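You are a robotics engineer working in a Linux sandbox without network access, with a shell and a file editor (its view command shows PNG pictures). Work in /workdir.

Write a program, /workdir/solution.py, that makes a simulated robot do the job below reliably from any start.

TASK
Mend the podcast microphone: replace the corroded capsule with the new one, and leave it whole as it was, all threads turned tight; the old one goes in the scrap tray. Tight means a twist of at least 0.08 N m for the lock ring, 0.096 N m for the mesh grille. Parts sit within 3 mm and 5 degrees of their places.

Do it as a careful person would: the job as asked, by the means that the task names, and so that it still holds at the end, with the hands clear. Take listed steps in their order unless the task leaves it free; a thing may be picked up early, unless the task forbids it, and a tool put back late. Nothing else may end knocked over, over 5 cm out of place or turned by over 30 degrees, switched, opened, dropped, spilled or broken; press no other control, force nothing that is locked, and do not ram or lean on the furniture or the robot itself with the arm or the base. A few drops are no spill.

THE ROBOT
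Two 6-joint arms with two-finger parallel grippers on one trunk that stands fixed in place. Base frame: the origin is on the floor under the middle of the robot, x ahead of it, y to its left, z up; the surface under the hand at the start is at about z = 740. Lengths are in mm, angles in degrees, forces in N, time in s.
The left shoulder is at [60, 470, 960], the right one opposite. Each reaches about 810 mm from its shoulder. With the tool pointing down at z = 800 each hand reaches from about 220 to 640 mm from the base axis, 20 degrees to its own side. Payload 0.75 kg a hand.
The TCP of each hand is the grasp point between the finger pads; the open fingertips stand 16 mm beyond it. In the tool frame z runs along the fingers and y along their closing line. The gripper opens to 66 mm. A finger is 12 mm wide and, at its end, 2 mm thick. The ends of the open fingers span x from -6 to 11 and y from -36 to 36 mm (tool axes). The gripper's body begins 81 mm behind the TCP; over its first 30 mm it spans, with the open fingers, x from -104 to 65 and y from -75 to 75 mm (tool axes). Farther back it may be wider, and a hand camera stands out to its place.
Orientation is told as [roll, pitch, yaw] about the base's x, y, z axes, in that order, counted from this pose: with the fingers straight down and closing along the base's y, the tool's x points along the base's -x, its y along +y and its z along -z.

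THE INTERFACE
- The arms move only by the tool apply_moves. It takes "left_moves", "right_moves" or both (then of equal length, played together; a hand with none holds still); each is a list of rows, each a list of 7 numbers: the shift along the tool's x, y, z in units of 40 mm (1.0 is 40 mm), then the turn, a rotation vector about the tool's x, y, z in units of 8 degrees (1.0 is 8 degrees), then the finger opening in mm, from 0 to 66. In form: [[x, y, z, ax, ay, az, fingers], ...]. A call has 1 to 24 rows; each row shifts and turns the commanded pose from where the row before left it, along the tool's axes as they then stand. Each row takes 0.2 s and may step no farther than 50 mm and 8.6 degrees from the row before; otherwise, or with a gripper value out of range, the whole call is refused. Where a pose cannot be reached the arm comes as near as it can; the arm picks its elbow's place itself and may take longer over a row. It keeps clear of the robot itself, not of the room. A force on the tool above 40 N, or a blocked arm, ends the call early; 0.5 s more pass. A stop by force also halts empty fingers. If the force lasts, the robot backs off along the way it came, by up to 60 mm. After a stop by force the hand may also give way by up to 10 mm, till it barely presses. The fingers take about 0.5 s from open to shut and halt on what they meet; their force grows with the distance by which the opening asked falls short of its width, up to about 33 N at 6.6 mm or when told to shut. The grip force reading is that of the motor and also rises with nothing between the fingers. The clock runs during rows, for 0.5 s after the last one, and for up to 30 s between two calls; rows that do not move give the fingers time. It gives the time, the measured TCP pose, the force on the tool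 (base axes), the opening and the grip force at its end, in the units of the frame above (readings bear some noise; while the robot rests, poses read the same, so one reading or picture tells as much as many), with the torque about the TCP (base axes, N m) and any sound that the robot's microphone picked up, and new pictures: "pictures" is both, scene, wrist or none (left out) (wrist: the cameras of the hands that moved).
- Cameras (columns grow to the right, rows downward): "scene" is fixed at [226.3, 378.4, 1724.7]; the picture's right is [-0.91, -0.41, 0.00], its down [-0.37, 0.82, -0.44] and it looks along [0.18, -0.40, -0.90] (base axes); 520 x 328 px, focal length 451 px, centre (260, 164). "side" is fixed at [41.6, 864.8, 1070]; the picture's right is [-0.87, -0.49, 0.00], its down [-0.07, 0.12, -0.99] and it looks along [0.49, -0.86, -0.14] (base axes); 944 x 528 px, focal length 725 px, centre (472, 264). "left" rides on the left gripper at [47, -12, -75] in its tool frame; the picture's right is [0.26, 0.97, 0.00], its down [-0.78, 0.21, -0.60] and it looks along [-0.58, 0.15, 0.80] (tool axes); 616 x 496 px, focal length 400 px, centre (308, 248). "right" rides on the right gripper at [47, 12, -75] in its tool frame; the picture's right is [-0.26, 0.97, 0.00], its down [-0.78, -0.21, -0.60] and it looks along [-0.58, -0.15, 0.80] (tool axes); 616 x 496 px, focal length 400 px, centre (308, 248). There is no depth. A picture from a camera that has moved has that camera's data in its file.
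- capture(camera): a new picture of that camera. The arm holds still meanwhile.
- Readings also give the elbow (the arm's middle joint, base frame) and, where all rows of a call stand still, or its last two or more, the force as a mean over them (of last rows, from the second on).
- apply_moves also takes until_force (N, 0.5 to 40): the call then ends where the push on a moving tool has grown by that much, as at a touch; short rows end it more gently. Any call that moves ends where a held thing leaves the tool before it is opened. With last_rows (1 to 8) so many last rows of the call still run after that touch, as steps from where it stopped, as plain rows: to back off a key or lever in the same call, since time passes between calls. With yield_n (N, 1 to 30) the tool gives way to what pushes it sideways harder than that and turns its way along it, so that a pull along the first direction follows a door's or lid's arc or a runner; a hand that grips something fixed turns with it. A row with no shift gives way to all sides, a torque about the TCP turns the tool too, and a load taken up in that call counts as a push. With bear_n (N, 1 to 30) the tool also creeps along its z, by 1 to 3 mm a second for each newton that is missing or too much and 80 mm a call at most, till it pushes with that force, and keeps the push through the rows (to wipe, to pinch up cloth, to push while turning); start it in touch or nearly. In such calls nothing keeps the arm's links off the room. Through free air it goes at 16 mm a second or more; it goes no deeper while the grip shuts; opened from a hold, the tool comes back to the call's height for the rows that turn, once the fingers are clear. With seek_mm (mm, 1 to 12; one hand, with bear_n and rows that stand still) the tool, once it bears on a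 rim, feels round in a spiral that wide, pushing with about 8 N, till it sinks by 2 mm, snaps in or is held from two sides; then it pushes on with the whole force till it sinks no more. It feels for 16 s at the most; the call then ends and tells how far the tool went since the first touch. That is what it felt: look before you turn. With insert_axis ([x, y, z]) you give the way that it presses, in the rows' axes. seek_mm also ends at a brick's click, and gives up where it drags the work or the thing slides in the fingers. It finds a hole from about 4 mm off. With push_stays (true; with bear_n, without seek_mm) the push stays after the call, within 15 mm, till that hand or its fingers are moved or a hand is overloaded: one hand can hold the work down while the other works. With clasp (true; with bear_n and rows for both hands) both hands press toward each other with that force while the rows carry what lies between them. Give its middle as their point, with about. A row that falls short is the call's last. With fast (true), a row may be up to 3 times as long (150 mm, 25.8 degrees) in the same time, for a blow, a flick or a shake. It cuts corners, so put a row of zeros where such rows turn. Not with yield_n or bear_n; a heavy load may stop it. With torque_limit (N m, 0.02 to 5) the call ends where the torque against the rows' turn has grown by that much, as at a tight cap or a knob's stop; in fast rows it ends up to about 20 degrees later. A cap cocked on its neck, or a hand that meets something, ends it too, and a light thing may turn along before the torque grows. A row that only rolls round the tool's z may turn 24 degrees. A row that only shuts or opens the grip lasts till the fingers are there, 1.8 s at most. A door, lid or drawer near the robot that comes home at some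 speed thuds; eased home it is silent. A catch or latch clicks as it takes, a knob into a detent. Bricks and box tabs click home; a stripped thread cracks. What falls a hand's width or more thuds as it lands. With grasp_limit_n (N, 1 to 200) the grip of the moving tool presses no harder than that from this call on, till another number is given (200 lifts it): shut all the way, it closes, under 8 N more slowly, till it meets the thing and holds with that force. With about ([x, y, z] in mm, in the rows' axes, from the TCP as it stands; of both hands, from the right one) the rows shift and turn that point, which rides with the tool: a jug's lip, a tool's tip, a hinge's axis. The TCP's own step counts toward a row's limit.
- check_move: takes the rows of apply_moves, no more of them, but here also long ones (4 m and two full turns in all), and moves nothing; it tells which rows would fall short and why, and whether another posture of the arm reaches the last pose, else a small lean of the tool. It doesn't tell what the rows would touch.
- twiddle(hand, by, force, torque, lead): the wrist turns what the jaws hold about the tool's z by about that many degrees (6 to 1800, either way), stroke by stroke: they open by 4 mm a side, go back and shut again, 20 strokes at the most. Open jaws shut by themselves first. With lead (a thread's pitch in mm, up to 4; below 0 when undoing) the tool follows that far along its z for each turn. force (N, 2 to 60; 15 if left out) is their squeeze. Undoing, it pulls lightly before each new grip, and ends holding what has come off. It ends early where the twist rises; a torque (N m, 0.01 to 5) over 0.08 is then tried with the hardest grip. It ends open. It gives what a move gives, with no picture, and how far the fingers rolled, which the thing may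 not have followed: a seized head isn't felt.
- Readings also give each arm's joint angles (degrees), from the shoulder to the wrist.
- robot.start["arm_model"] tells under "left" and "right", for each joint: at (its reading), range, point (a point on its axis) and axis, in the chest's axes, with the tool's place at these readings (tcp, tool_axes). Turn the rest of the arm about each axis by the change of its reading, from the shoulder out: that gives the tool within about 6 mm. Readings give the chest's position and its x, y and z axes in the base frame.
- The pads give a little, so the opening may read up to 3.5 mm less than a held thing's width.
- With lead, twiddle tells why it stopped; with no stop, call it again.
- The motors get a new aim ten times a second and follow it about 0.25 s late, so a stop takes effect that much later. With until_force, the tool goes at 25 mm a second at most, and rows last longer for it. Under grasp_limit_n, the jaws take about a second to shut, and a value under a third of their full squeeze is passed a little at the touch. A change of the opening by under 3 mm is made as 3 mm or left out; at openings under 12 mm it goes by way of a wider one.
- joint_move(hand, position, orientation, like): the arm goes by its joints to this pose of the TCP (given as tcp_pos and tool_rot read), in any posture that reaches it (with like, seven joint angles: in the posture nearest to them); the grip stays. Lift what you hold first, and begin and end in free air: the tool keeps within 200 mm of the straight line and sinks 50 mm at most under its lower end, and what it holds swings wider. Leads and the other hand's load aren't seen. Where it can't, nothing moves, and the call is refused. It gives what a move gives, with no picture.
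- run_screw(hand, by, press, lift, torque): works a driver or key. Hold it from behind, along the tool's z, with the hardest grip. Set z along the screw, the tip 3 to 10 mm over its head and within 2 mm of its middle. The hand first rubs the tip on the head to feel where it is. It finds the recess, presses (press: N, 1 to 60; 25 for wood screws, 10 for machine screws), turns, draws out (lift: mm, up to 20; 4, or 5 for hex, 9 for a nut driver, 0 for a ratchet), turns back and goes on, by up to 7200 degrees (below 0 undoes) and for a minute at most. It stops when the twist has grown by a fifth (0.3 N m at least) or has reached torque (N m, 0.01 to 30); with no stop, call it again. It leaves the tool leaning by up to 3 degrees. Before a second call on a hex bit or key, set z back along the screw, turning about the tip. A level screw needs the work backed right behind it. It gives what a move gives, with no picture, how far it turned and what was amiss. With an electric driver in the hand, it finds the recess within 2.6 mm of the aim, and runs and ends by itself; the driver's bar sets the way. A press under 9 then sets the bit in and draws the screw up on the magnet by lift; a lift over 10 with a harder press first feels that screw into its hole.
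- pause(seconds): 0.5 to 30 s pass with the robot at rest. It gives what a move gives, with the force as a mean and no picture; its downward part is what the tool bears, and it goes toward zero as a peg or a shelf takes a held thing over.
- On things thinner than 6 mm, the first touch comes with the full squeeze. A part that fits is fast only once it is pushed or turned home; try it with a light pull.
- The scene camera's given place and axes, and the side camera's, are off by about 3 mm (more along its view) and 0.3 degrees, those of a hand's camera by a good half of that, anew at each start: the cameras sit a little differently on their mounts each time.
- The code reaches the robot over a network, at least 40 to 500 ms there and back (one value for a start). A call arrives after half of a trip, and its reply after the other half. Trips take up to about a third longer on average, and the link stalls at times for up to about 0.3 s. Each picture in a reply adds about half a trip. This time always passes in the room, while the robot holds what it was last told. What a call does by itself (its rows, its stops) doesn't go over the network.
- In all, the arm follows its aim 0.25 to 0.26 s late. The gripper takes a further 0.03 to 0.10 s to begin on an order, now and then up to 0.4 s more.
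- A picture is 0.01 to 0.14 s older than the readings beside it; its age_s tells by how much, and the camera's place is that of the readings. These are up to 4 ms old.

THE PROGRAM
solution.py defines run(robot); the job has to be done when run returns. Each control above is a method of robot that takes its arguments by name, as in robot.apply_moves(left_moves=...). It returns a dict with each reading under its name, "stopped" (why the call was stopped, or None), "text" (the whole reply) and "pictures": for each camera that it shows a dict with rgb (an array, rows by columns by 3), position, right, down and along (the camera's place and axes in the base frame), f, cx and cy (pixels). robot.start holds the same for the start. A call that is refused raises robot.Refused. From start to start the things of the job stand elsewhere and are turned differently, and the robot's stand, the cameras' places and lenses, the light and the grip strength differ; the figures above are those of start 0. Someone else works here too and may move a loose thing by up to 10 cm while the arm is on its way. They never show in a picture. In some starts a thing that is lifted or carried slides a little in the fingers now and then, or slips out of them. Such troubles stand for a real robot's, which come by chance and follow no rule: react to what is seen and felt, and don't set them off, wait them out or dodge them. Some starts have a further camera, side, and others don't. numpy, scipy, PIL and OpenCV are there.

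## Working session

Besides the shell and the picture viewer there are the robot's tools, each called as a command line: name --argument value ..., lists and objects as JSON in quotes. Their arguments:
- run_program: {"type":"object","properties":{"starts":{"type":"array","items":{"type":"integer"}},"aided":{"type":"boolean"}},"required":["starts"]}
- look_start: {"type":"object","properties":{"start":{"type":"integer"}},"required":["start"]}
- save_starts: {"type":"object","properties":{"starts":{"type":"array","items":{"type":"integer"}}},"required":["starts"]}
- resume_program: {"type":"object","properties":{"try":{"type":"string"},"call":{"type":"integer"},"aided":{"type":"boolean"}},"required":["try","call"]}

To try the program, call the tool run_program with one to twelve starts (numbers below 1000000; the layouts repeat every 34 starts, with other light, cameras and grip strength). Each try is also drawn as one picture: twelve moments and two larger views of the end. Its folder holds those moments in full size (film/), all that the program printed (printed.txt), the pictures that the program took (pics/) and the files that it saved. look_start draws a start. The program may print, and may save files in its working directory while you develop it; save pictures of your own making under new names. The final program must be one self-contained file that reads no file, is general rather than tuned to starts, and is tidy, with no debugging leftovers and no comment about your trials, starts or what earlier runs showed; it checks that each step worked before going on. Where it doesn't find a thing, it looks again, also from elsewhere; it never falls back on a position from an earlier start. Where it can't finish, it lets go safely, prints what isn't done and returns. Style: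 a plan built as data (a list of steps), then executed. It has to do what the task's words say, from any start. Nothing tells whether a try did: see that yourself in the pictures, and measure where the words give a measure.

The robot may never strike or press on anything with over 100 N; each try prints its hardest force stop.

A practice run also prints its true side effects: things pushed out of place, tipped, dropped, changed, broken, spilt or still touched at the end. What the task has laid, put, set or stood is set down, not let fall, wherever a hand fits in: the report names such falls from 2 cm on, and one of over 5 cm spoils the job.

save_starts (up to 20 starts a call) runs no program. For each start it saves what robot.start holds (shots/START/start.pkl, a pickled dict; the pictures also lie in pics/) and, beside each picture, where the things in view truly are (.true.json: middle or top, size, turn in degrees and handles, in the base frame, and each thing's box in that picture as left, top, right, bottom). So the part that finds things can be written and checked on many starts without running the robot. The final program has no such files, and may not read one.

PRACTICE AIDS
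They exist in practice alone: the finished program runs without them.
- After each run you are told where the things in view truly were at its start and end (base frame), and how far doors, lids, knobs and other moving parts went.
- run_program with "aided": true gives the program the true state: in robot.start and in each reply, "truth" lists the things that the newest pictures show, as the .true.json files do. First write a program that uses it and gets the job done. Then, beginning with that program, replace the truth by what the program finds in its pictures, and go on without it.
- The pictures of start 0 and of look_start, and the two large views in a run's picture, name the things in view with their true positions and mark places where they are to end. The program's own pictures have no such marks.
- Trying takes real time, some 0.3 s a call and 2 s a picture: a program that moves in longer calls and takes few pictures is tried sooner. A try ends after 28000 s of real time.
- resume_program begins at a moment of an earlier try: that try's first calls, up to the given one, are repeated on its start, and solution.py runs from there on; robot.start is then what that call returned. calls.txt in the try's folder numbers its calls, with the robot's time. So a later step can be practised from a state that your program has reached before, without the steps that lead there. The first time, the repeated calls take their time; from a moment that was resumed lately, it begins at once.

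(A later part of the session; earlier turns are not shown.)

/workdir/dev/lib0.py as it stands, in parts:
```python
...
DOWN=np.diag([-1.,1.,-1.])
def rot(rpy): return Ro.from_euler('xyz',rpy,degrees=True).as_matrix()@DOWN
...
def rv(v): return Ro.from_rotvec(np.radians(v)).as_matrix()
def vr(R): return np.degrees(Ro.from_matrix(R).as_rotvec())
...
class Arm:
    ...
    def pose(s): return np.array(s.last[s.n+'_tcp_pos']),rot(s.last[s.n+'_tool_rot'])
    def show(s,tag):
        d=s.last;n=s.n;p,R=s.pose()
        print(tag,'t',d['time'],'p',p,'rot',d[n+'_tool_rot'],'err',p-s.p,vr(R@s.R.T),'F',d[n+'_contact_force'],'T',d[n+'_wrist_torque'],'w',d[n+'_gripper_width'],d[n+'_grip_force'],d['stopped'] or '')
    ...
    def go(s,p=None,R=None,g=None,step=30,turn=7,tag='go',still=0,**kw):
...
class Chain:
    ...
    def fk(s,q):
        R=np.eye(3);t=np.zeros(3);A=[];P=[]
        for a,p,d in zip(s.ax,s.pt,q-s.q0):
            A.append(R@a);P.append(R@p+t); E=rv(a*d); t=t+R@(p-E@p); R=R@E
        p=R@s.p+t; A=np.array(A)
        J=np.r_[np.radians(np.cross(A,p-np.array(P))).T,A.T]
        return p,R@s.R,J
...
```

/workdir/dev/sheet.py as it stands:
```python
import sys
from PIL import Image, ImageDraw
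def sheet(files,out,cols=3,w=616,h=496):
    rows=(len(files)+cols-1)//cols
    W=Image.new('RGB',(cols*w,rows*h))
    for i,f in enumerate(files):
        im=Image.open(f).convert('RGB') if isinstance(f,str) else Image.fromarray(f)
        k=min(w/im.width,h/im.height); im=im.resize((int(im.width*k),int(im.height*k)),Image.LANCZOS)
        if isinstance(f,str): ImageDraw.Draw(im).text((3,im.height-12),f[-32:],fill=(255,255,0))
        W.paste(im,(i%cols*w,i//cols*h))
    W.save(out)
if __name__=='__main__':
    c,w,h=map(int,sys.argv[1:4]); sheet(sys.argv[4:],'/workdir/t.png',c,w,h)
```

run_program --starts '[0]'

```text
start 0: the program ran to its end; ended at 71 s after 78 calls; force stops 0; side effects: none; picture: runs/005_start0/film.png
truly, at the start (base frame, mm): podcast microphone middle [479.0, 156.0, 796.0], turned -60.0 degrees; new capsule middle [294.0, -88.0, 755.0], turned -145.0 degrees; foam windscreen middle [479.0, 156.0, 876.0], turned -60.0 degrees; mesh grille middle [479.0, 156.0, 864.0], turned -60.0 degrees; scrap tray top [502.0, -70.0, 744.0], turned -90.0 degrees; capsule holder middle [362.0, -40.0, 746.0], turned 90.0 degrees; scrap tray middle [502.0, -70.0, 753.0], turned -90.0 degrees; red plug middle [408.0, -425.0, 745.0], turned 90.0 degrees; black keycap middle [362.0, 456.0, 745.0], turned -84.0 degrees
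truly, at the end (base frame, mm): podcast microphone middle [479.0, 156.0, 796.0], turned -60.0 degrees; new capsule middle [294.0, -88.0, 755.0], turned -145.0 degrees; foam windscreen middle [479.0, 156.0, 876.0], turned -60.0 degrees; mesh grille middle [479.0, 156.0, 864.0], turned -60.0 degrees; scrap tray top [502.0, -70.0, 744.0], turned -90.0 degrees; red plug middle [408.0, -425.0, 745.0], turned 90.0 degrees; capsule holder middle [362.0, -40.0, 746.0], turned 90.0 degrees; red plug middle [408.0, -465.0, 745.0], turned 90.0 degrees; scrap tray middle [502.0, -70.0, 753.0], turned -90.0 degrees; leaflet middle [754.0, 153.0, 873.0], turned -88.0 degrees; red patch lead middle [524.0, -445.0, 742.0]; orange keycap middle [422.0, 456.0, 745.0], turned -99.0 degrees; jog wheel middle [542.0, 450.0, 748.0], turned 90.0 degrees; black keycap middle [362.0, 456.0, 745.0], turned -84.0 degrees; blue keycap middle [422.0, 508.0, 745.0], turned -84.0 degrees; green keycap middle [482.0, 508.0, 745.0], turned -90.0 degrees
```

```bash
cd /workdir; python3 -c "
import pickle,numpy as np,glob
np.set_printoptions(precision=2,suppress=True,linewidth=200,floatmode='fixed',sign=' ')
q0,W,log=pickle.load(open(sorted(glob.glob('runs/*/log.pkl'))[-1],'rb'))
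for qs,q,t,F,T,j in log: print('%5.2f'%((qs[0]-q0)[0]/W[0]),q-q0,t,F)
"
```

```text
 0.00 [ 0.13  0.53  1.08 -0.11  0.08  0.33] 4.4 [-9.7, 8.9, -1.7]
 0.25 [ 0.16  0.62  1.03 -0.17 -0.03  0.36] 5.3 [-8.5, 8.3, -0.6]
 0.50 [ 0.17  0.70  0.97 -0.17 -0.05  0.37] 6.2 [-9.0, 7.4, -1.2]
 0.75 [ 0.15  1.19  0.45 -0.12  0.34  0.34] 7.1 [-9.7, 8.1, -1.8]
 1.00 [ 0.19  1.31  0.48 -0.12  0.18  0.38] 8.0 [-8.8, 8.2, -2.0]
 1.25 [ 0.18  1.57  0.23  0.02  0.19  0.36] 8.8 [-9.1, 9.5, -1.4]
 1.50 [ 0.19  1.79 -0.03  0.14  0.51  0.36] 9.7 [-7.3, 7.6, -0.9]
 1.75 [ 0.30  1.97 -0.06  0.13  0.51  0.37] 10.6 [-9.2, 8.3, -0.8]
 2.00 [ 0.41  2.03 -0.13  0.15  0.38  0.48] 11.7 [-6.7, 7.7, 0.3]
 2.25 [ 0.49  2.26 -0.22  0.20  0.59  0.55] 12.6 [-9.9, 9.4, -2.8]
 2.50 [ 0.54  2.48 -0.37  0.20  0.52  0.59] 13.4 [-9.9, 9.6, -1.5]
 2.75 [ 0.60  3.16 -1.33  0.46  1.38  0.74] 14.3 [-10.3, 9.5, -3.2]
 3.00 [ 0.62  3.21 -1.34  0.48  1.06  0.76] 15.2 [-7.7, 7.7, -1.5]
 2.75 [ 0.63  3.22 -1.37  0.48  1.08  0.77] 16.1 [-10.7, 9.6, -3.3]
 2.50 [ 0.64  3.17 -1.29  0.48  1.05  0.77] 17.0 [-8.4, 7.6, -2.6]
 2.25 [ 0.65  3.24 -1.41  0.47  1.24  0.78] 17.9 [-5.2, 4.9, -1.6]
 2.00 [ 0.59  3.24 -1.44  0.33  1.26  0.73] 18.7 [-0.3, 0.3, -1.4]
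 1.75 [ 0.63  3.23 -1.23  0.28  0.70  0.79] 19.6 [10.2, -8.4, 0.8]
 1.50 [ 0.64  3.25 -1.10  0.27  0.69  0.79] 20.5 [7.3, -8.1, 1.3]
 1.25 [ 0.64  3.14 -0.92  0.27  0.63  0.79] 21.3 [7.7, -8.1, -0.5]
 1.00 [ 0.57  3.14 -0.87  0.27  0.58  0.72] 22.2 [11.4, -11.3, 1.3]
 0.75 [ 0.53  3.14 -0.91  0.26  0.76  0.68] 23.1 [9.9, -9.1, -0.9]
 0.50 [ 0.46  2.80 -0.71  0.19  0.68  0.52] 24.0 [11.5, -10.9, 1.4]
 0.25 [ 0.40  2.41 -0.20  0.05  0.41  0.46] 24.9 [5.2, -6.4, -0.7]
 0.00 [ 0.27  1.94  0.40  0.08 -0.14  0.34] 25.8 [10.5, -11.5, 1.2]
-0.25 [ 0.20  1.85  0.32  0.08 -0.12  0.17] 26.6 [9.7, -9.3, -0.4]
-0.50 [ 0.14  1.79  0.42  0.07 -0.01  0.12] 27.6 [7.9, -7.7, -1.4]
-0.75 [ 0.11  1.69  0.31  0.07  0.20  0.08] 28.4 [8.5, -8.9, -0.3]
-1.00 [ 0.03  1.23  0.70 -0.18 -0.31  0.03] 29.3 [11.4, -11.9, 1.1]
-1.25 [-0.01  0.96  0.93 -0.17 -0.41 -0.01] 30.2 [10.1, -9.3, -0.4]
-1.50 [-0.19  0.89  0.95 -0.18 -0.37 -0.19] 31.1 [8.9, -8.4, -0.9]
-1.75 [-0.24  0.83  0.89 -0.19 -0.11 -0.24] 32.0 [9.6, -8.9, 0.1]
-2.00 [-0.45  0.33  1.33 -0.16 -0.47 -0.45] 33.0 [10.2, -10.0, 1.5]
-2.25 [-0.53  0.25  1.40 -0.18 -0.31 -0.53] 33.8 [8.9, -8.8, -0.2]
-2.50 [-0.57 -0.30  2.02 -0.26 -1.10 -0.55] 34.7 [11.7, -10.7, 1.1]
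-2.75 [-0.57 -0.41  1.95 -0.33 -1.00 -0.55] 35.6 [10.6, -9.9, 2.0]
-3.00 [-0.65 -0.52  2.12 -0.34 -0.92 -0.63] 36.4 [8.4, -8.2, 0.1]
-2.50 [-0.72 -0.67  2.29 -0.33 -1.07 -0.70] 37.3 [7.7, -6.2, -0.3]
-2.00 [-0.73 -0.63  2.27 -0.22 -0.67 -0.72] 38.2 [-6.2, 3.0, -3.7]
-1.50 [-0.71 -0.61  2.19 -0.29 -0.68 -0.70] 39.0 [-4.1, 3.2, -0.6]
-1.00 [-0.71 -0.49  1.77 -0.13 -0.51 -0.70] 39.9 [-9.6, 9.3, -2.8]
-0.50 [-0.36 -0.21  1.67 -0.23 -0.34 -0.35] 40.8 [-10.6, 9.8, -2.0]
 0.00 [-0.29  0.40  1.16 -0.18 -0.08 -0.29] 41.8 [-10.4, 9.4, -2.6]
 0.50 [-0.02  0.72  0.95 -0.12  0.02 -0.02] 42.6 [-10.6, 8.9, -2.2]
 1.00 [-0.01  1.13  0.58  0.09  0.07 -0.03] 43.5 [-9.1, 8.1, -1.3]
 1.50 [ 0.26  1.47  0.36  0.08  0.23  0.24] 44.4 [-7.3, 7.3, -1.6]
 2.00 [ 0.44  2.04  0.08  0.06  0.36  0.41] 45.3 [-9.3, 9.5, -3.4]
 2.50 [ 0.42  2.72 -0.63  0.38  0.91  0.36] 46.1 [-10.5, 9.9, -3.2]
 3.00 [ 0.63  3.09 -0.80  0.38  0.85  0.56] 47.0 [-9.3, 9.1, -0.8]
 2.00 [ 0.60  3.12 -0.98  0.40  0.71  0.54] 47.9 [2.0, -2.3, -0.2]
 1.00 [ 0.57  3.10 -0.82  0.40  0.43  0.42] 48.8 [11.8, -10.5, 0.7]
 0.00 [ 0.30  2.09  0.02  0.14  0.02  0.17] 49.6 [11.9, -11.0, 0.6]
-1.00 [-0.02  1.25  0.69 -0.11 -0.39 -0.13] 50.6 [11.2, -10.3, 1.4]
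-2.00 [-0.33  0.27  1.58 -0.28 -0.95 -0.41] 51.6 [9.2, -9.4, 0.0]
-3.00 [-0.74 -0.73  2.41 -0.46 -1.29 -0.80] 52.5 [11.6, -9.7, 1.8]
-3.00 [-0.78 -0.73  2.48 -0.40 -1.29 -0.85] 53.3 [12.0, -10.3, 1.8]
-3.00 [-0.78 -0.76  2.52 -0.40 -1.30 -0.85] 54.2 [11.1, -10.0, 1.5]
 3.00 [ 0.84  3.18 -0.81  0.18  0.69  0.69] 55.3 [-10.9, 9.8, -2.5]
 3.00 [ 0.85  3.27 -1.00  0.18  0.79  0.70] 56.1 [-10.1, 9.5, -2.6]
 3.00 [ 0.85  3.30 -1.08  0.18  0.84  0.70] 57.0 [-9.2, 8.7, -2.2]
 0.00 [ 0.32  2.35 -0.21 -0.01  0.27  0.30] 58.0 [10.7, -10.7, 1.6]
 0.00 [ 0.31  2.33 -0.19 -0.01  0.27  0.29] 58.9 [7.8, -8.5, -0.8]
 0.00 [ 0.33  2.24 -0.06 -0.08  0.15  0.31] 59.8 [7.0, -7.8, -0.8]
 1.60 [ 0.28  2.29 -0.35 -0.02  0.61  0.26] 60.6 [-6.8, 6.5, -0.9]
-1.50 [-0.23  0.92  0.86 -0.10 -0.37 -0.23] 61.5 [11.2, -10.5, 1.4]
 1.40 [ 0.23  2.07 -0.51  0.21  0.65  0.20] 62.6 [-9.6, 9.5, -2.7]
-1.30 [-0.12  1.40  0.11 -0.04  0.12 -0.03] 63.5 [10.7, -11.0, 2.1]
 1.20 [ 0.17  1.50  0.10 -0.05  0.17  0.16] 64.3 [-8.1, 7.2, -0.7]
-1.10 [-0.03  1.31  0.56 -0.05 -0.10 -0.04] 65.2 [11.2, -10.9, 1.2]
 1.00 [ 0.12  1.58  0.06 -0.00  0.49  0.10] 66.1 [-10.7, 9.2, -2.0]
-0.90 [ 0.03  1.57  0.21  0.00  0.21 -0.08] 66.9 [11.6, -11.3, 1.7]
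 0.80 [ 0.01  1.42  0.68  0.01 -0.11 -0.01] 67.8 [-5.2, 4.6, -1.8]
-0.70 [ 0.02  1.47  0.61  0.01 -0.09  0.00] 68.7 [10.0, -8.1, 0.9]
 0.60 [ 0.00  1.45  0.66  0.07 -0.06 -0.02] 69.6 [-3.0, 2.8, -1.2]
-0.50 [ 0.01  1.47  0.64  0.07 -0.04 -0.01] 70.5 [2.9, -3.0, -0.9]
 0.00 [-0.00  1.39  0.72  0.08 -0.20 -0.02] 71.3 [2.7, -2.6, -0.2]
```

```bash
cd /workdir; cat > dev/a2.py <<'E'
exec(open('/workdir/dev/lib0.py').read())
import glob,cv2
st=pickle.load(open('/workdir/shots/0/start.pkl','rb')); C=Chain(st,'left')
q0,W,log=pickle.load(open('runs/005_start0/log.pkl','rb'))
p0,R0,J=C.fk(q0); u=p0-[60,470,p0[2]];u/=np.linalg.norm(u); t=np.cross([0,0,1],u); B=np.array([u,t,[0,0,1]])
def c(q):
    p,R,_=C.fk(q); return np.r_[B@(p-p0),B@vr(R@R0.T)]
X=np.array([c(l[0][0]) for l in log]);Y=np.array([c(l[1]) for l in log])
Q=np.array([np.array(l[5])[C.k]-q0 for l in log]);QC=np.array([l[0][0]-q0 for l in log])
from plot import plot
plot([(n,[X[:,i],Y[:,i]]) for i,n in enumerate('rad tan z roll pitch yaw'.split())]+[('q%d'%(i+1),[QC[:,i],Q[:,i]]) for i in range(6)],3)
E
cat > dev/plot.py <<'E'
import cv2,numpy as np
def plot(panels,cols=3,w=500,h=250,out='/workdir/t.png'):
    rows=(len(panels)+cols-1)//cols; im=np.full((rows*h,cols*w,3),255,np.uint8)
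    for k,(name,ys) in enumerate(panels):
        x0,y0=k%cols*w,k//cols*h
        ys=[y if isinstance(y,tuple) else (np.arange(len(y)),y) for y in ys]
        lo=min(np.nanmin(y[1]) for y in ys);hi=max(np.nanmax(y[1]) for y in ys)+1e-9;a=min(np.min(y[0]) for y in ys);b=max(np.max(y[0]) for y in ys)+1e-9
        cv2.rectangle(im,(x0,y0),(x0+w,y0+h),(0,0,0))
        for (x,y),c in zip(ys,[(255,0,0),(0,0,255),(0,160,0),(0,0,0),(200,0,200)]):
            P=np.c_[x0+5+(np.array(x)-a)/(b-a)*(w-10),y0+h-5-(np.array(y)-lo)/(hi-lo)*(h-25)].astype(np.int32)
            cv2.polylines(im,[P],False,c,1,cv2.LINE_AA)
            for p in P: cv2.circle(im,tuple(map(int,p)),2,c,-1)
        cv2.putText(im,'%s y %.2f..%.2f x %.1f..%.1f'%(name,lo,hi,a,b),(x0+5,y0+15),0,.5,(0,0,0))
    cv2.imwrite(out,im)
E
python3 dev/a2.py
```

```text
(no output)
```

View /workdir/t.png

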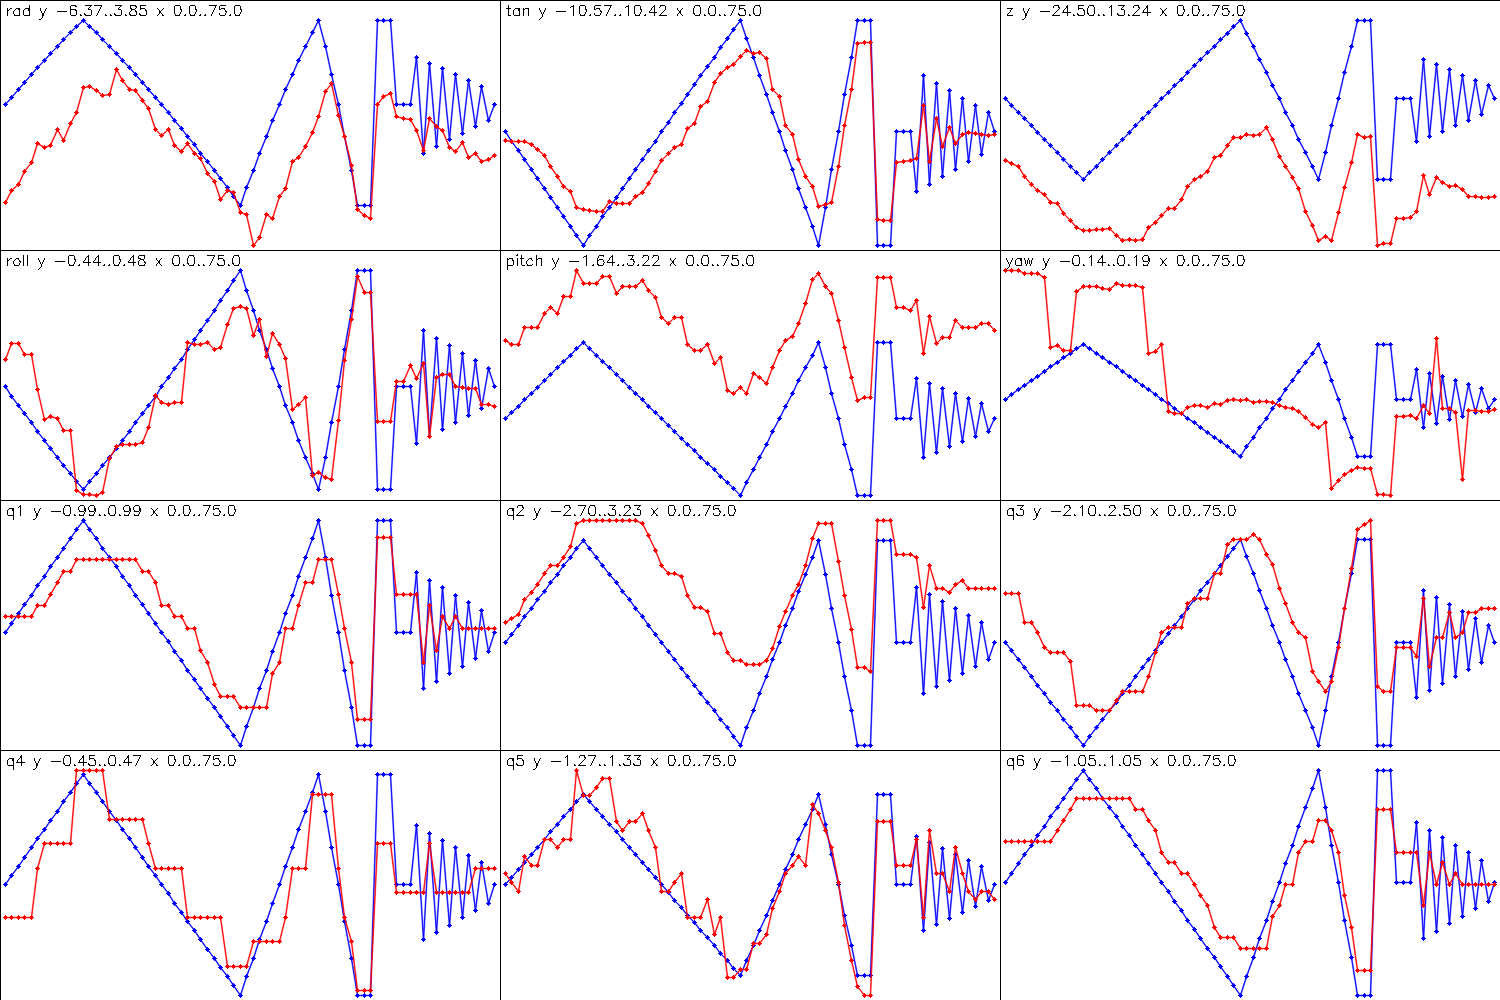

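```bash
cd /workdir; python3 -c "
from PIL import Image
import numpy as np
W=Image.new('RGB',(1600,1200))
for i,s in enumerate(range(0,6)):
    im=Image.open(f'shots/{s}/pics/000_left.png').convert('RGB')
    im=Image.fromarray((255*(np.array(im)/255)**.6).astype(np.uint8))
    W.paste(im.crop((120,90,220,190)).resize((400,400),Image.BICUBIC),(i%2*800,i//2*400))
    W.paste(im.crop((400,160,500,260)).resize((400,400),Image.BICUBIC),(i%2*800+400,i//2*400))
W.save('t.png')
"
```

```text
(no output)
```

View /workdir/t.png

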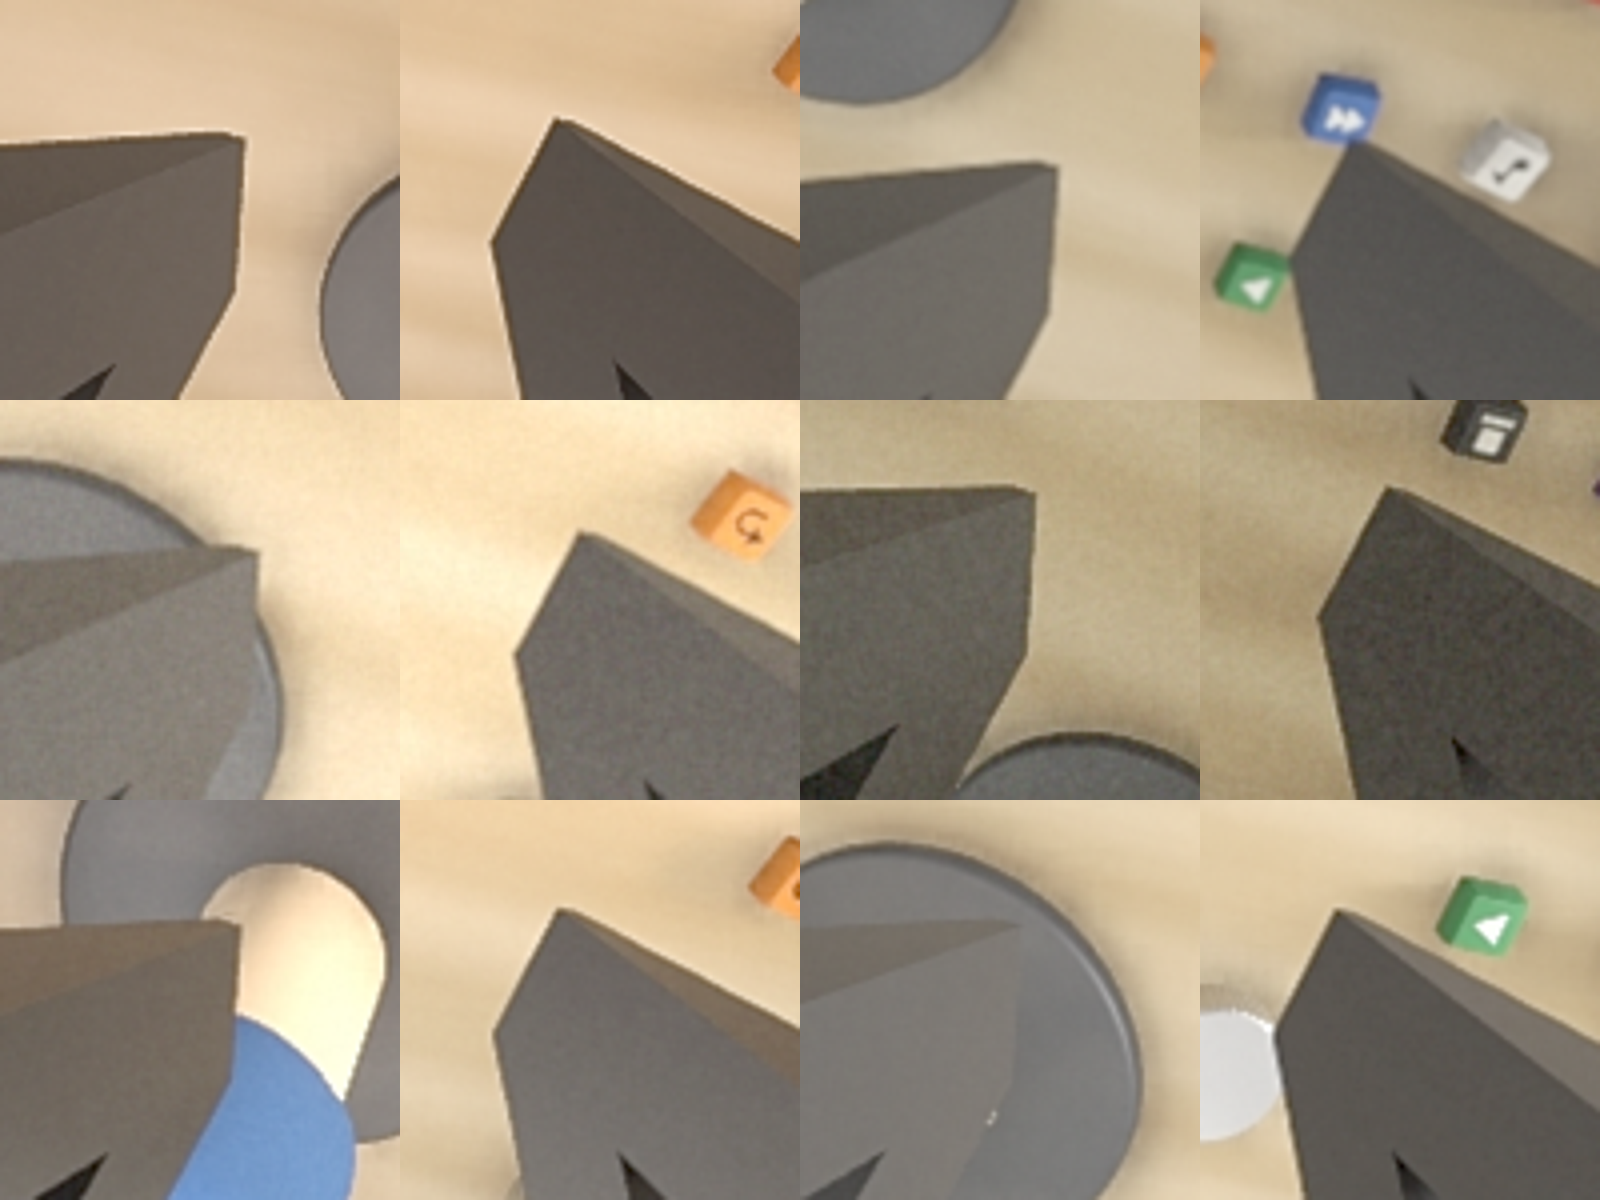

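```bash
cd /workdir; cat > dev/a3.py <<'E'
exec(open('/workdir/dev/lib0.py').read())
np.set_printoptions(precision=4)
M={}
for cam in ('right','left'):
    P=[];Rs=[]
    for s in range(34):
        d=pickle.load(open(f'shots/{s}/start.pkl','rb')); p=d['pictures'][cam]
        R=rot(d[cam+'_tool_rot']); P.append(R.T@(p['position']-d[cam+'_tcp_pos'])); Rs.append(R.T@np.array([p['right'],p['down'],p['along']]).T)
    c=np.mean(P,0);R=np.mean(Rs,0);print(c,np.std(P,0));print(R.T)
np.set_printoptions(precision=2)
def bp(u,v,y):
    d=R@[(u-308)/399.9,(v-248)/399.9,1]; return c+d*(y-c[1])/d[1]
for u,v,y in [(181,124.5,-33),(178.7,163,-33),(0,470,-33),(120,148.5,-33),(0,196,-33),(439,190,33),(423,220.5,33),(472,495,33),(500,235.5,33),(615,320,33)]: print(u,v,bp(u,v,y))
from PIL import Image
W=Image.new('RGB',(1848,992))
for i,f in enumerate(['015','103']):
    im=Image.open(f'runs/003_start0/pics/{f}_left.png').convert('RGB')
    im=Image.fromarray((255*(np.array(im)/255)**.6).astype(np.uint8))
    if i: W=im.resize((1232,992),Image.BICUBIC)
W.save('t.png')
E
python3 dev/a3.py
```

```text
[ 47.0686  12.4879 -76.3452] [0.648  0.6698 0.1451]
[[-0.2559  0.9667  0.0001]
 [-0.7759 -0.2053 -0.5966]
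 [-0.5767 -0.1528  0.8026]]
[ 47.1667 -12.5978 -75.2313] [0.7064 0.7579 0.1753]
[[ 0.256   0.9667 -0.0001]
 [-0.7759  0.2054 -0.5965]
 [-0.5766  0.1528  0.8026]]
181 124.5 [  7.95 -33.    17.28]
178.7 163 [ -2.43 -33.    17.99]
0 470 [ -4.28 -33.   -55.09]
120 148.5 [ 18.02 -33.   -20.22]
0 196 [ 24.97 -33.   -46.19]
439 190 [ 7.74 33.   16.98]
423 220.5 [-2.04 33.   17.09]
472 495 [-16.96  33.   -45.95]
500 235.5 [ 15.09  33.   -13.9 ]
615 320 [ 21.74  33.   -41.22]
```

View /workdir/t.png

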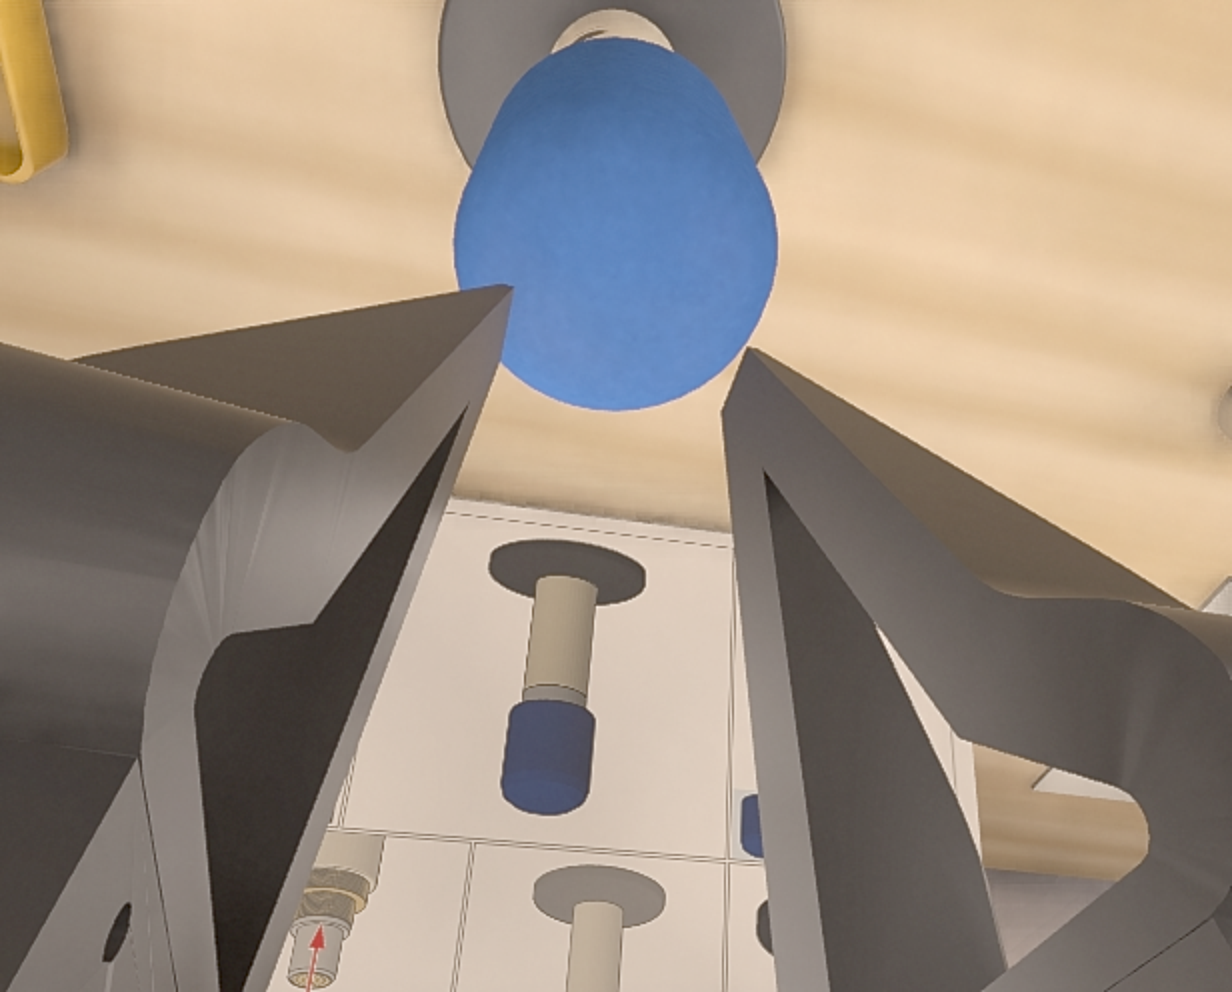

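```bash
cd /workdir; cat > dev/vis0.py <<'E'
import cv2
UP=np.array([0.,0.,1.])
def unit(v): return v/np.linalg.norm(v,axis=-1,keepdims=True)
def swing(a,b):
    k=np.cross(a,b); s=np.linalg.norm(k)
    return np.eye(3) if s<1e-9 else Ro.from_rotvec(k/s*np.arctan2(s,a@b)).as_matrix()
class View:
    def __init__(s,pic):
        s.c=np.array(pic['position'],float); s.A=np.array([pic['right'],pic['down'],pic['along']],float)
        s.f=pic['f']; s.o=np.array([pic['cx'],pic['cy']])-.5; s.rgb=pic['rgb']
        s.img=cv2.GaussianBlur(np.sqrt(s.rgb.astype(np.float32)+8)*16,(0,0),.7)
        s.free=np.zeros(s.rgb.shape[:2],np.uint8); s.free[2:-2,2:-2]=1
    def project(s,P):
        X=(P-s.c)@s.A.T; return X[...,:2]/np.maximum(X[...,2:],5)*s.f+s.o
    def ray(s,u): return np.r_[(np.array(u)-s.o)/s.f,1]@s.A
    def at(s,u,z): d=s.ray(u); return s.c+d*(z-s.c[2])/d[2]
    def hide(s,P,m=3):
        h=cv2.convexHull(s.project(P).round().astype(np.int32)); cv2.fillConvexPoly(s.free,h,0); cv2.polylines(s.free,[h],True,0,2*m)
    def sees(s,U):
        H,W=s.free.shape; I=U.round().astype(int); return s.free[I[...,1].clip(0,H-1),I[...,0].clip(0,W-1)]>0
    def fingers(s,p,R,w):
        for sg in(-1,1):
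            F=np.array([[8,0,17.5],[-2.5,0,17.5],[8,2,17.5],[-2.5,2,17.5],[23,0,-46],[-18,0,-46],[23,16,-46],[-18,16,-46.]]); F[:,1]=sg*(F[:,1]+w/2)
            s.hide(p+F@R.T,7)
ANG=np.linspace(0,2*np.pi,120,endpoint=False); CIRC=np.c_[np.cos(ANG),np.sin(ANG),0*ANG]
def outline(v,model,o,a,gap=3.):
    """model: pieces from the bottom up: (profile, creases); crease (r,z,whole)"""
    B=swing(UP,a); Ps=[];Ns=[];Ks=[];hulls=[]
    cam=B.T@(v.c-o)
    def resample(X,U,ok=None):
        d=np.roll(U,-1,0)-U; L=np.linalg.norm(d,axis=1)+1e-9; S=np.r_[0,np.cumsum(L)]
        t=np.arange(0,S[-1],max(gap,S[-1]/400)); i=np.searchsorted(S,t,'right')-1; w=((t-S[i])/L[i])[:,None]
        P=X[i]*(1-w)+np.roll(X,-1,0)[i]*w; N=d[i][:,::-1]*[1,-1]/L[i,None]
        if (N*(U[i]-U.mean(0))).sum()<0: N=-N
        return (P,N) if ok is None else (P[ok[i]],N[ok[i]])
    for k in range(len(model)-1,-1,-1):
        prof,creases=model[k][:2]
        X=np.concatenate([CIRC*r+UP*z for r,z in prof]); U=v.project(o+X@B.T)
        h=cv2.convexHull(U.astype(np.float32),returnPoints=False)[:,0]
        parts=[resample(X[h],U[h])]
        for r,z,side in creases:
            Y=CIRC*r+UP*z; front=CIRC@cam-r
            parts.append(resample(Y,v.project(o+Y@B.T),side*front>=0))
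        H=U[h]; n=unit((np.roll(H,-1,0)-H)[:,::-1]*[1,-1]+1e-9); n*=np.sign((n*(H-H.mean(0))).sum()); own=(n,(n*H).sum(1))
        for j,(P,N) in enumerate(parts):
            if not len(P): continue
            u=v.project(o+P@B.T); ok=np.ones(len(P),bool)
            for n_,d_ in hulls: ok&=(u@n_.T-d_).max(1)>1.5
            if j: ok&=(u@own[0].T-own[1]).max(1)<-2
            Ps.append(P[ok]);Ns.append(N[ok]);Ks.append(np.full(ok.sum(),k*10+j))
        hulls.append(own)
    return np.concatenate(Ps),np.concatenate(Ns),np.concatenate(Ks)
def edge_profiles(v,U,N,reach,step):
    t=np.arange(-reach-step,reach+1.5*step,step); T=N[:,::-1]*[1,-1]
    G=(U[:,None]+t[None,:,None]*N[:,None]); S=0
    for k in(-1.2,0,1.2): S=S+cv2.remap(v.img,(G+k*T[:,None]).astype(np.float32),None,cv2.INTER_LINEAR,borderMode=cv2.BORDER_REPLICATE)/3
    g=np.linalg.norm(S[:,2:]-S[:,:-2],axis=2)/(2*step)
    return t[1:-1],g*v.sees(G[:,1:-1])
def jac(v,P,N,o,a,piv):
    W=o+P@swing(UP,a).T; U=v.project(W); D=[np.eye(3)[i] for i in range(3)]+[np.radians(np.cross(np.eye(3)[i],W-piv)) for i in range(2)]
    dU=np.stack([(v.project(W+.01*d)-U)*100 for d in D],-1)
    return U,dU,(dU*N[:,:,None]).sum(1)
def moved(o,a,piv,x):
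    E=rv([x[3],x[4],0]); return piv+E@(o-piv)+x[:3],E@a
def refine(v,model,o0,a0,piv,sig,x,reaches=(8,5,3,2,2)):
    x=np.array(x,float)
    for reach in reaches:
        o,a=moved(o0,a0,piv,x); P,N,K=outline(v,model,o,a); U,_,J=jac(v,P,N,o,a,piv+x[:3]); ok=v.sees(U)
        if ok.sum()<12: return None
        U,N,J,K,P=U[ok],N[ok],J[ok],K[ok],P[ok]
        t,g=edge_profiles(v,U,N,reach+.5,.5)
        peak=(g[:,1:-1]>=g[:,:-2])&(g[:,1:-1]>g[:,2:]); sc=g[:,1:-1]*peak*np.exp(-.5*(t[1:-1]/reach)**2)
        i=sc.argmax(1)+1; r=np.arange(len(g)); l,c,h=g[r,i-1],g[r,i],g[r,i+1]; c=c*(sc.max(1)>0)
        d=t[i]+.25*((h-l)/np.maximum(2*c-l-h,1e-3)).clip(-1,1); w0=(c/10).clip(0,1)**2; dx=np.zeros(5)
        for it in range(6):
            w=w0/(1+((d-J@dx)/(reach*max(.25,1-.2*it)))**2)**2/4
            H=J.T@(J*w[:,None])+np.diag(1/sig**2); dx=np.linalg.solve(H,J.T@(w*d)-x/sig**2)
        x+=dx
    e=d-J@dx; good=w0*(abs(e)<1)
    o,a=moved(o0,a0,piv,x)
    return dict(o=o,a=a,x=x,score=good.mean(),n=len(e),K=K,e=e,good=good,w=w,U=U,N=N,P=P,d=d,J=J,sd=np.sqrt(np.diag(np.linalg.inv(H))))
def fit(v,model,o,a,piv,sig,tries=4):
    sig=np.array(sig,float); P,N,K=outline(v,model,o,a,5.); U,dU,J=jac(v,P,N,o,a,piv)
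    gx,gy=cv2.Sobel(v.img,-1,1,0)/8,cv2.Sobel(v.img,-1,0,1)/8; maps=[]
    for k in range(8):
        c,s=np.cos(k*np.pi/8),np.sin(k*np.pi/8)
        m=((np.linalg.norm(gx*c+gy*s,axis=2)-1.5*np.linalg.norm(gy*c-gx*s,axis=2)-2)/10).clip(0,1)*v.free
        m=cv2.GaussianBlur(cv2.dilate(m.astype(np.float32),np.ones((3,3))),(0,0),2); maps.append(np.where(v.free,m,.2))
    maps=np.array(maps); b=np.round(np.arctan2(N[:,1],N[:,0])/np.pi*8).astype(int)%8; H,W=v.free.shape
    def score(X):
        I=(U+np.einsum('nij,mj->mni',dU,X)).round().astype(int)
        return maps[b,I[...,1].clip(0,H-1),I[...,0].clip(0,W-1)].mean(1)-.003*((X/sig)**2).sum(1)
    rng=np.random.default_rng(0); X=rng.normal(size=(4000,5))*sig*1.2; X[0]=0
    for k in(.3,.12):
        X=X[np.argsort(-score(X))[:40]]; X=np.r_[X,np.repeat(X,30,0)+rng.normal(size=(1200,5))*sig*k]
    X=X[np.argsort(-score(X))]; out=[]
    for k in range(tries):
        if not len(X): break
        r=refine(v,model,o,a,piv,sig,X[0]); X=X[abs((X-X[0])@J.T).mean(1)>4]
        if r: out.append(r)
    return max(out,key=lambda r:r['score']) if out else None
def draw(v,r,k=2):
    im=cv2.resize(v.rgb,None,fx=k,fy=k,interpolation=cv2.INTER_CUBIC)
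    for r in (r if isinstance(r,list) else [r]):
      if r:
        for u,g in zip(r['U'],r['good']): cv2.circle(im,tuple(((u+.5)*k-.5).round().astype(int).tolist()),1,(0,255,0) if g>.4 else (255,0,0),-1)
    return im
BASE=([(54,1),(54,8),(52,10)],[])
BODY=([(20.5,12),(20.5,95)],[])
GRILLE=([(20.5,95),(20.5,147),(15,153)],[])
FOAM=([(26,107),(27.5,109),(27.5,153),(26.6,157.6),(24,161.5),(20.1,164.1),(15.5,165)],[])
E
cat > dev/util.py <<'E'
import json,glob,os,sys
from PIL import Image
def load(f):
    d=json.load(open(f[:-4]+'.json')); d['rgb']=np.array(Image.open(f).convert('RGB')); return d
from sheet import sheet
E
cat > dev/a4.py <<'E'
for f in('lib0','vis0','util'): exec(open(f'/workdir/dev/{f}.py').read())
CT=np.array([47.2,-12.6,-75.2]);CA=np.array([[.256,.9667,0],[-.7759,.2054,-.5965],[-.5766,.1528,.8026]])
ims=[]
for f,w in(('015',66),('103',30),('112',66),('118',66),('125',66),('000',66)):
    v=View(load(f'runs/003_start0/pics/{f}_left.png')); R=v.A.T@CA; p=v.c-R@CT; v.fingers(p,R,w)
    t=time.time(); r=fit(v,[BASE,BODY,GRILLE,FOAM],np.array([479,156,740.]),UP,p,[5,5,5,2.5,2.5])
    E=swing(r['a'],UP)
    print(f,r['x'],r['sd'],'%.2f'%r['score'],'obj',p+E@(r['o']-p),'tool',R.T@(r['o']+160*r['a']-p),np.degrees(R.T@r['a'])[:2],round(time.time()-t,2)); ims.append(draw(v,r,1))
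sheet(ims,'t.png')
E
python3 dev/a4.py
```

```text
015 [ 0.64  5.02 -2.12 -0.55  1.75] [0.3  0.18 0.33 0.1  0.16] 0.94 obj [479.7  161.04 737.95] tool [ 0.74  1.77 52.48] [-1.73  0.67] 0.28
103 [ 0.57  5.11 -2.17 -0.54  1.79] [0.27 0.17 0.33 0.09 0.14] 0.97 obj [479.64 161.13 737.9 ] tool [-0.99  0.2  51.2 ] [-1.42  0.79] 0.21
112 [ 0.43  4.28 -2.37 -0.84  1.84] [0.26 0.24 0.32 0.14 0.15] 0.96 obj [479.5  160.32 737.71] tool [ 3.56 -1.17 51.44] [-0.27  2.08] 0.23
118 [-0.1   4.34 -2.37 -0.92  2.12] [0.18 0.28 0.32 0.16 0.11] 0.98 obj [478.98 160.38 737.69] tool [ 0.97 -4.11 51.34] [1.93 1.42] 0.23
125 [-0.67  4.81 -2.24 -0.55  2.34] [0.26 0.18 0.32 0.1  0.13] 0.95 obj [478.42 160.83 737.78] tool [-3.23 -2.35 48.18] [ 1.44 -1.61] 0.22
000 [ 0.26 12.81 -2.53  0.15  1.68] [2.47 1.15 1.29 0.22 0.36] 0.93 obj [479.34 168.81 737.44] tool [-176.94  -25.7   198.37] [-0.99  0.8 ] 0.2
```

View /workdir/t.png

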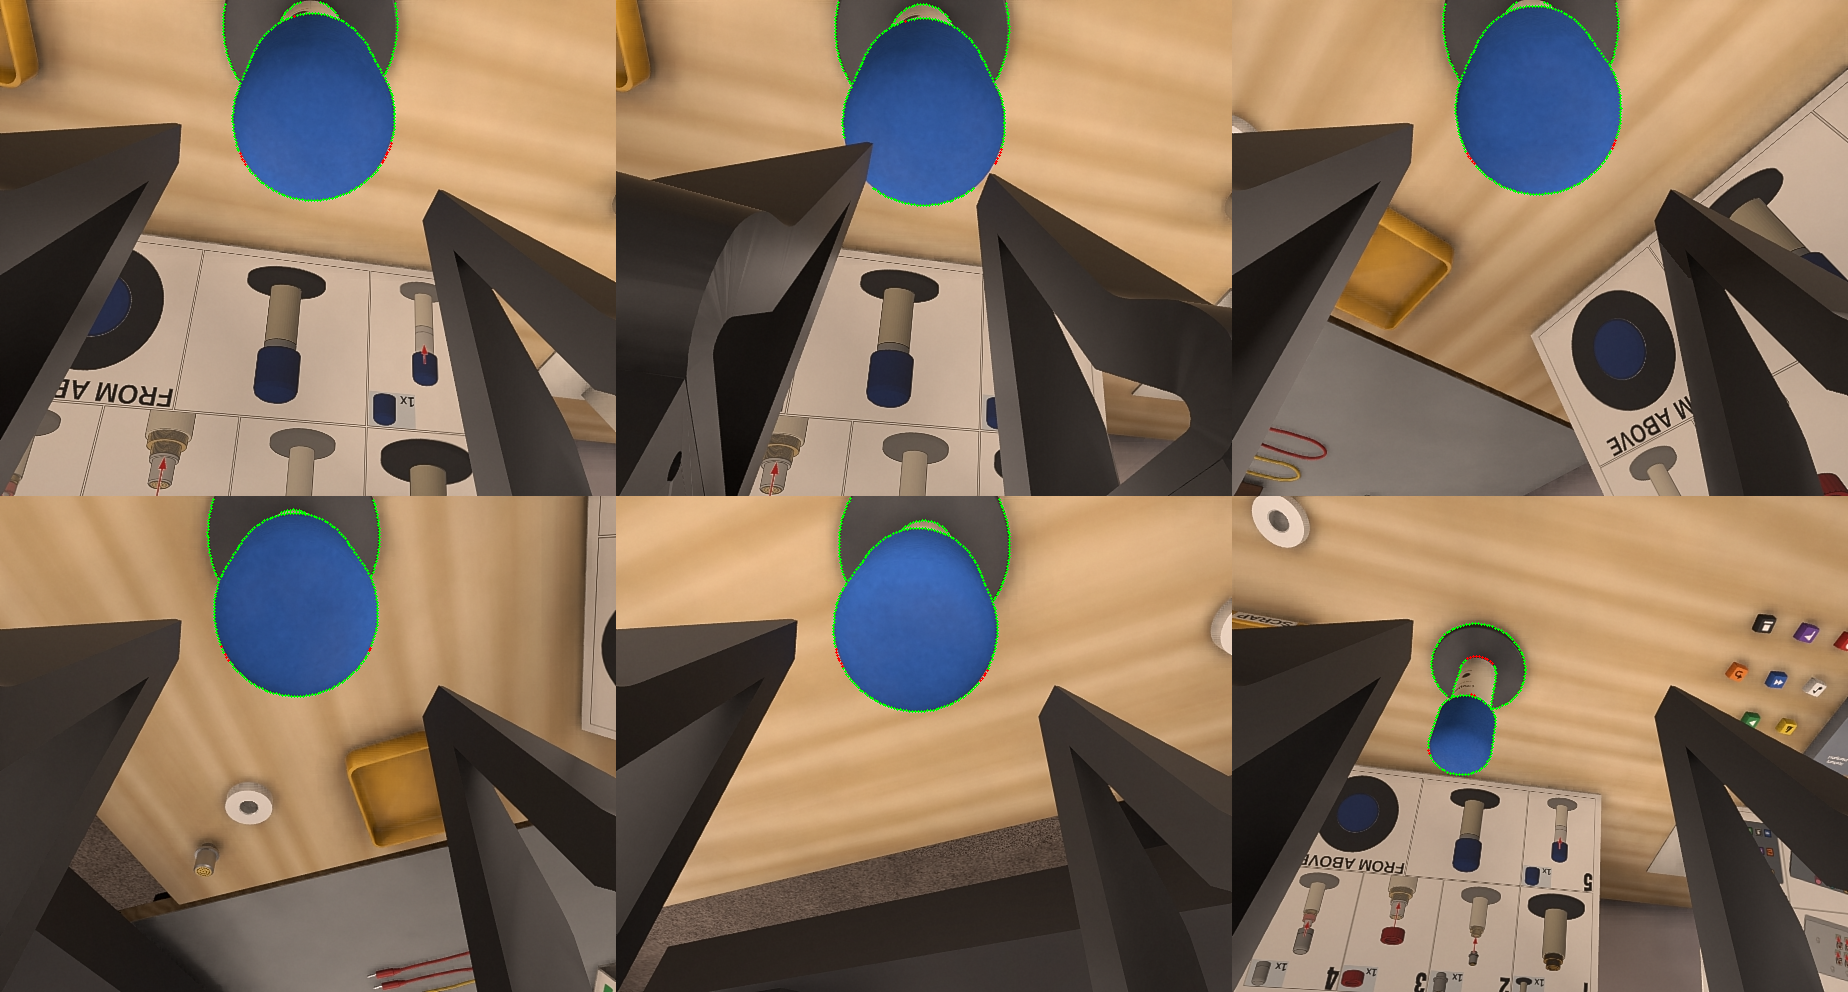

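```bash
cd /workdir; cat > dev/ex.py <<'E'
import builtins
_f=open('log.txt','w')
def print(*a): builtins.print(*a,file=_f,flush=True)
CT=np.array([47.2,-12.6,-75.2]);CA=np.array([[.256,.9667,0],[-.7759,.2054,-.5965],[-.5766,.1528,.8026]])
NAMES=('microphone','capsule','foam','grille','ring')
def tr(d):
    for x in d.get('truth',[]):
        if any(n in x['name'] for n in NAMES) and 'holder' not in x['name']: print('     T',{k:v for k,v in x.items() if k!='box'}.values())
class Arm3(Arm2):
    def aim(s,p,R,tol=.8,n=6,ztol=2.5):
        p=np.array(p,float)
        for i in range(n):
            q,Q=s.pose(); e=p-q; w=vr(R@Q.T)
            if np.hypot(*e[:2])<tol and abs(e[2])<ztol and np.linalg.norm(w)<.5: break
            s.go(s.p+e,rv(w)@s.R,tag='',step=20)
        q,Q=s.pose(); print('aim',i,'at',q,'miss',q-p,vr(Q@R.T),s.last['stopped'] or '')
    def view(s):
        d=s.r.capture(camera=s.n); s.truth=d; v=View(d['pictures'][s.n]); R=v.A.T@CA; p=s.pose()[0]; v.c=p+R@CT
        v.p,v.R=p,R; v.fingers(p,R,s.last[s.n+'_gripper_width']); return v
    def look(s,model,o,E,sig=(5,5,5,2.5,2.5)):
        v=s.view(); p=v.p; r=fit(v,model,p+E.T@(o-p),E.T@UP,p,sig); E=swing(r['a'],UP); o=p+E@(r['o']-p)
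        print('look',o,vr(E),'%.2f'%r['score'],r['sd']); return o,E
    def call(s,name,**kw):
        s.last=getattr(s.r,name)(**kw); s.show(name); print('   ',{k:v for k,v in s.last.items() if k not in s.r.start and k!='truth'})
    def side(s): tr(s.r.capture(camera='side'))
E
cat > dev/e4.py <<'E'
def run(robot):
    L=Arm3(robot,'left');Rr=Arm3(robot,'right')
    Rr.go([300,-300,1000])
    o=np.array([479,156,740.]);E=np.eye(3);M=[BASE,BODY,GRILLE,FOAM]
    L.aim(o+UP*210,DOWN,3,ztol=6); o,E=L.look(M,o,E)
    L.aim(o+UP*190,E.T@DOWN); o,E=L.look(M,o,E)
    L.aim(o+UP*148,E.T@DOWN); o,E=L.look(M,o,E); L.aim(o+UP*148,E.T@DOWN); L.side()
    L.go(g=0,grasp_limit_n=10,still=2); L.view(); L.side()
    for i in range(7):
        L.go(L.p+UP*10,step=3); 
        if i in(1,3,6): L.side()
    L.view()
E
cat dev/lib0.py dev/vis0.py dev/ex.py dev/e4.py > solution.py
```

```text
(no output)
```

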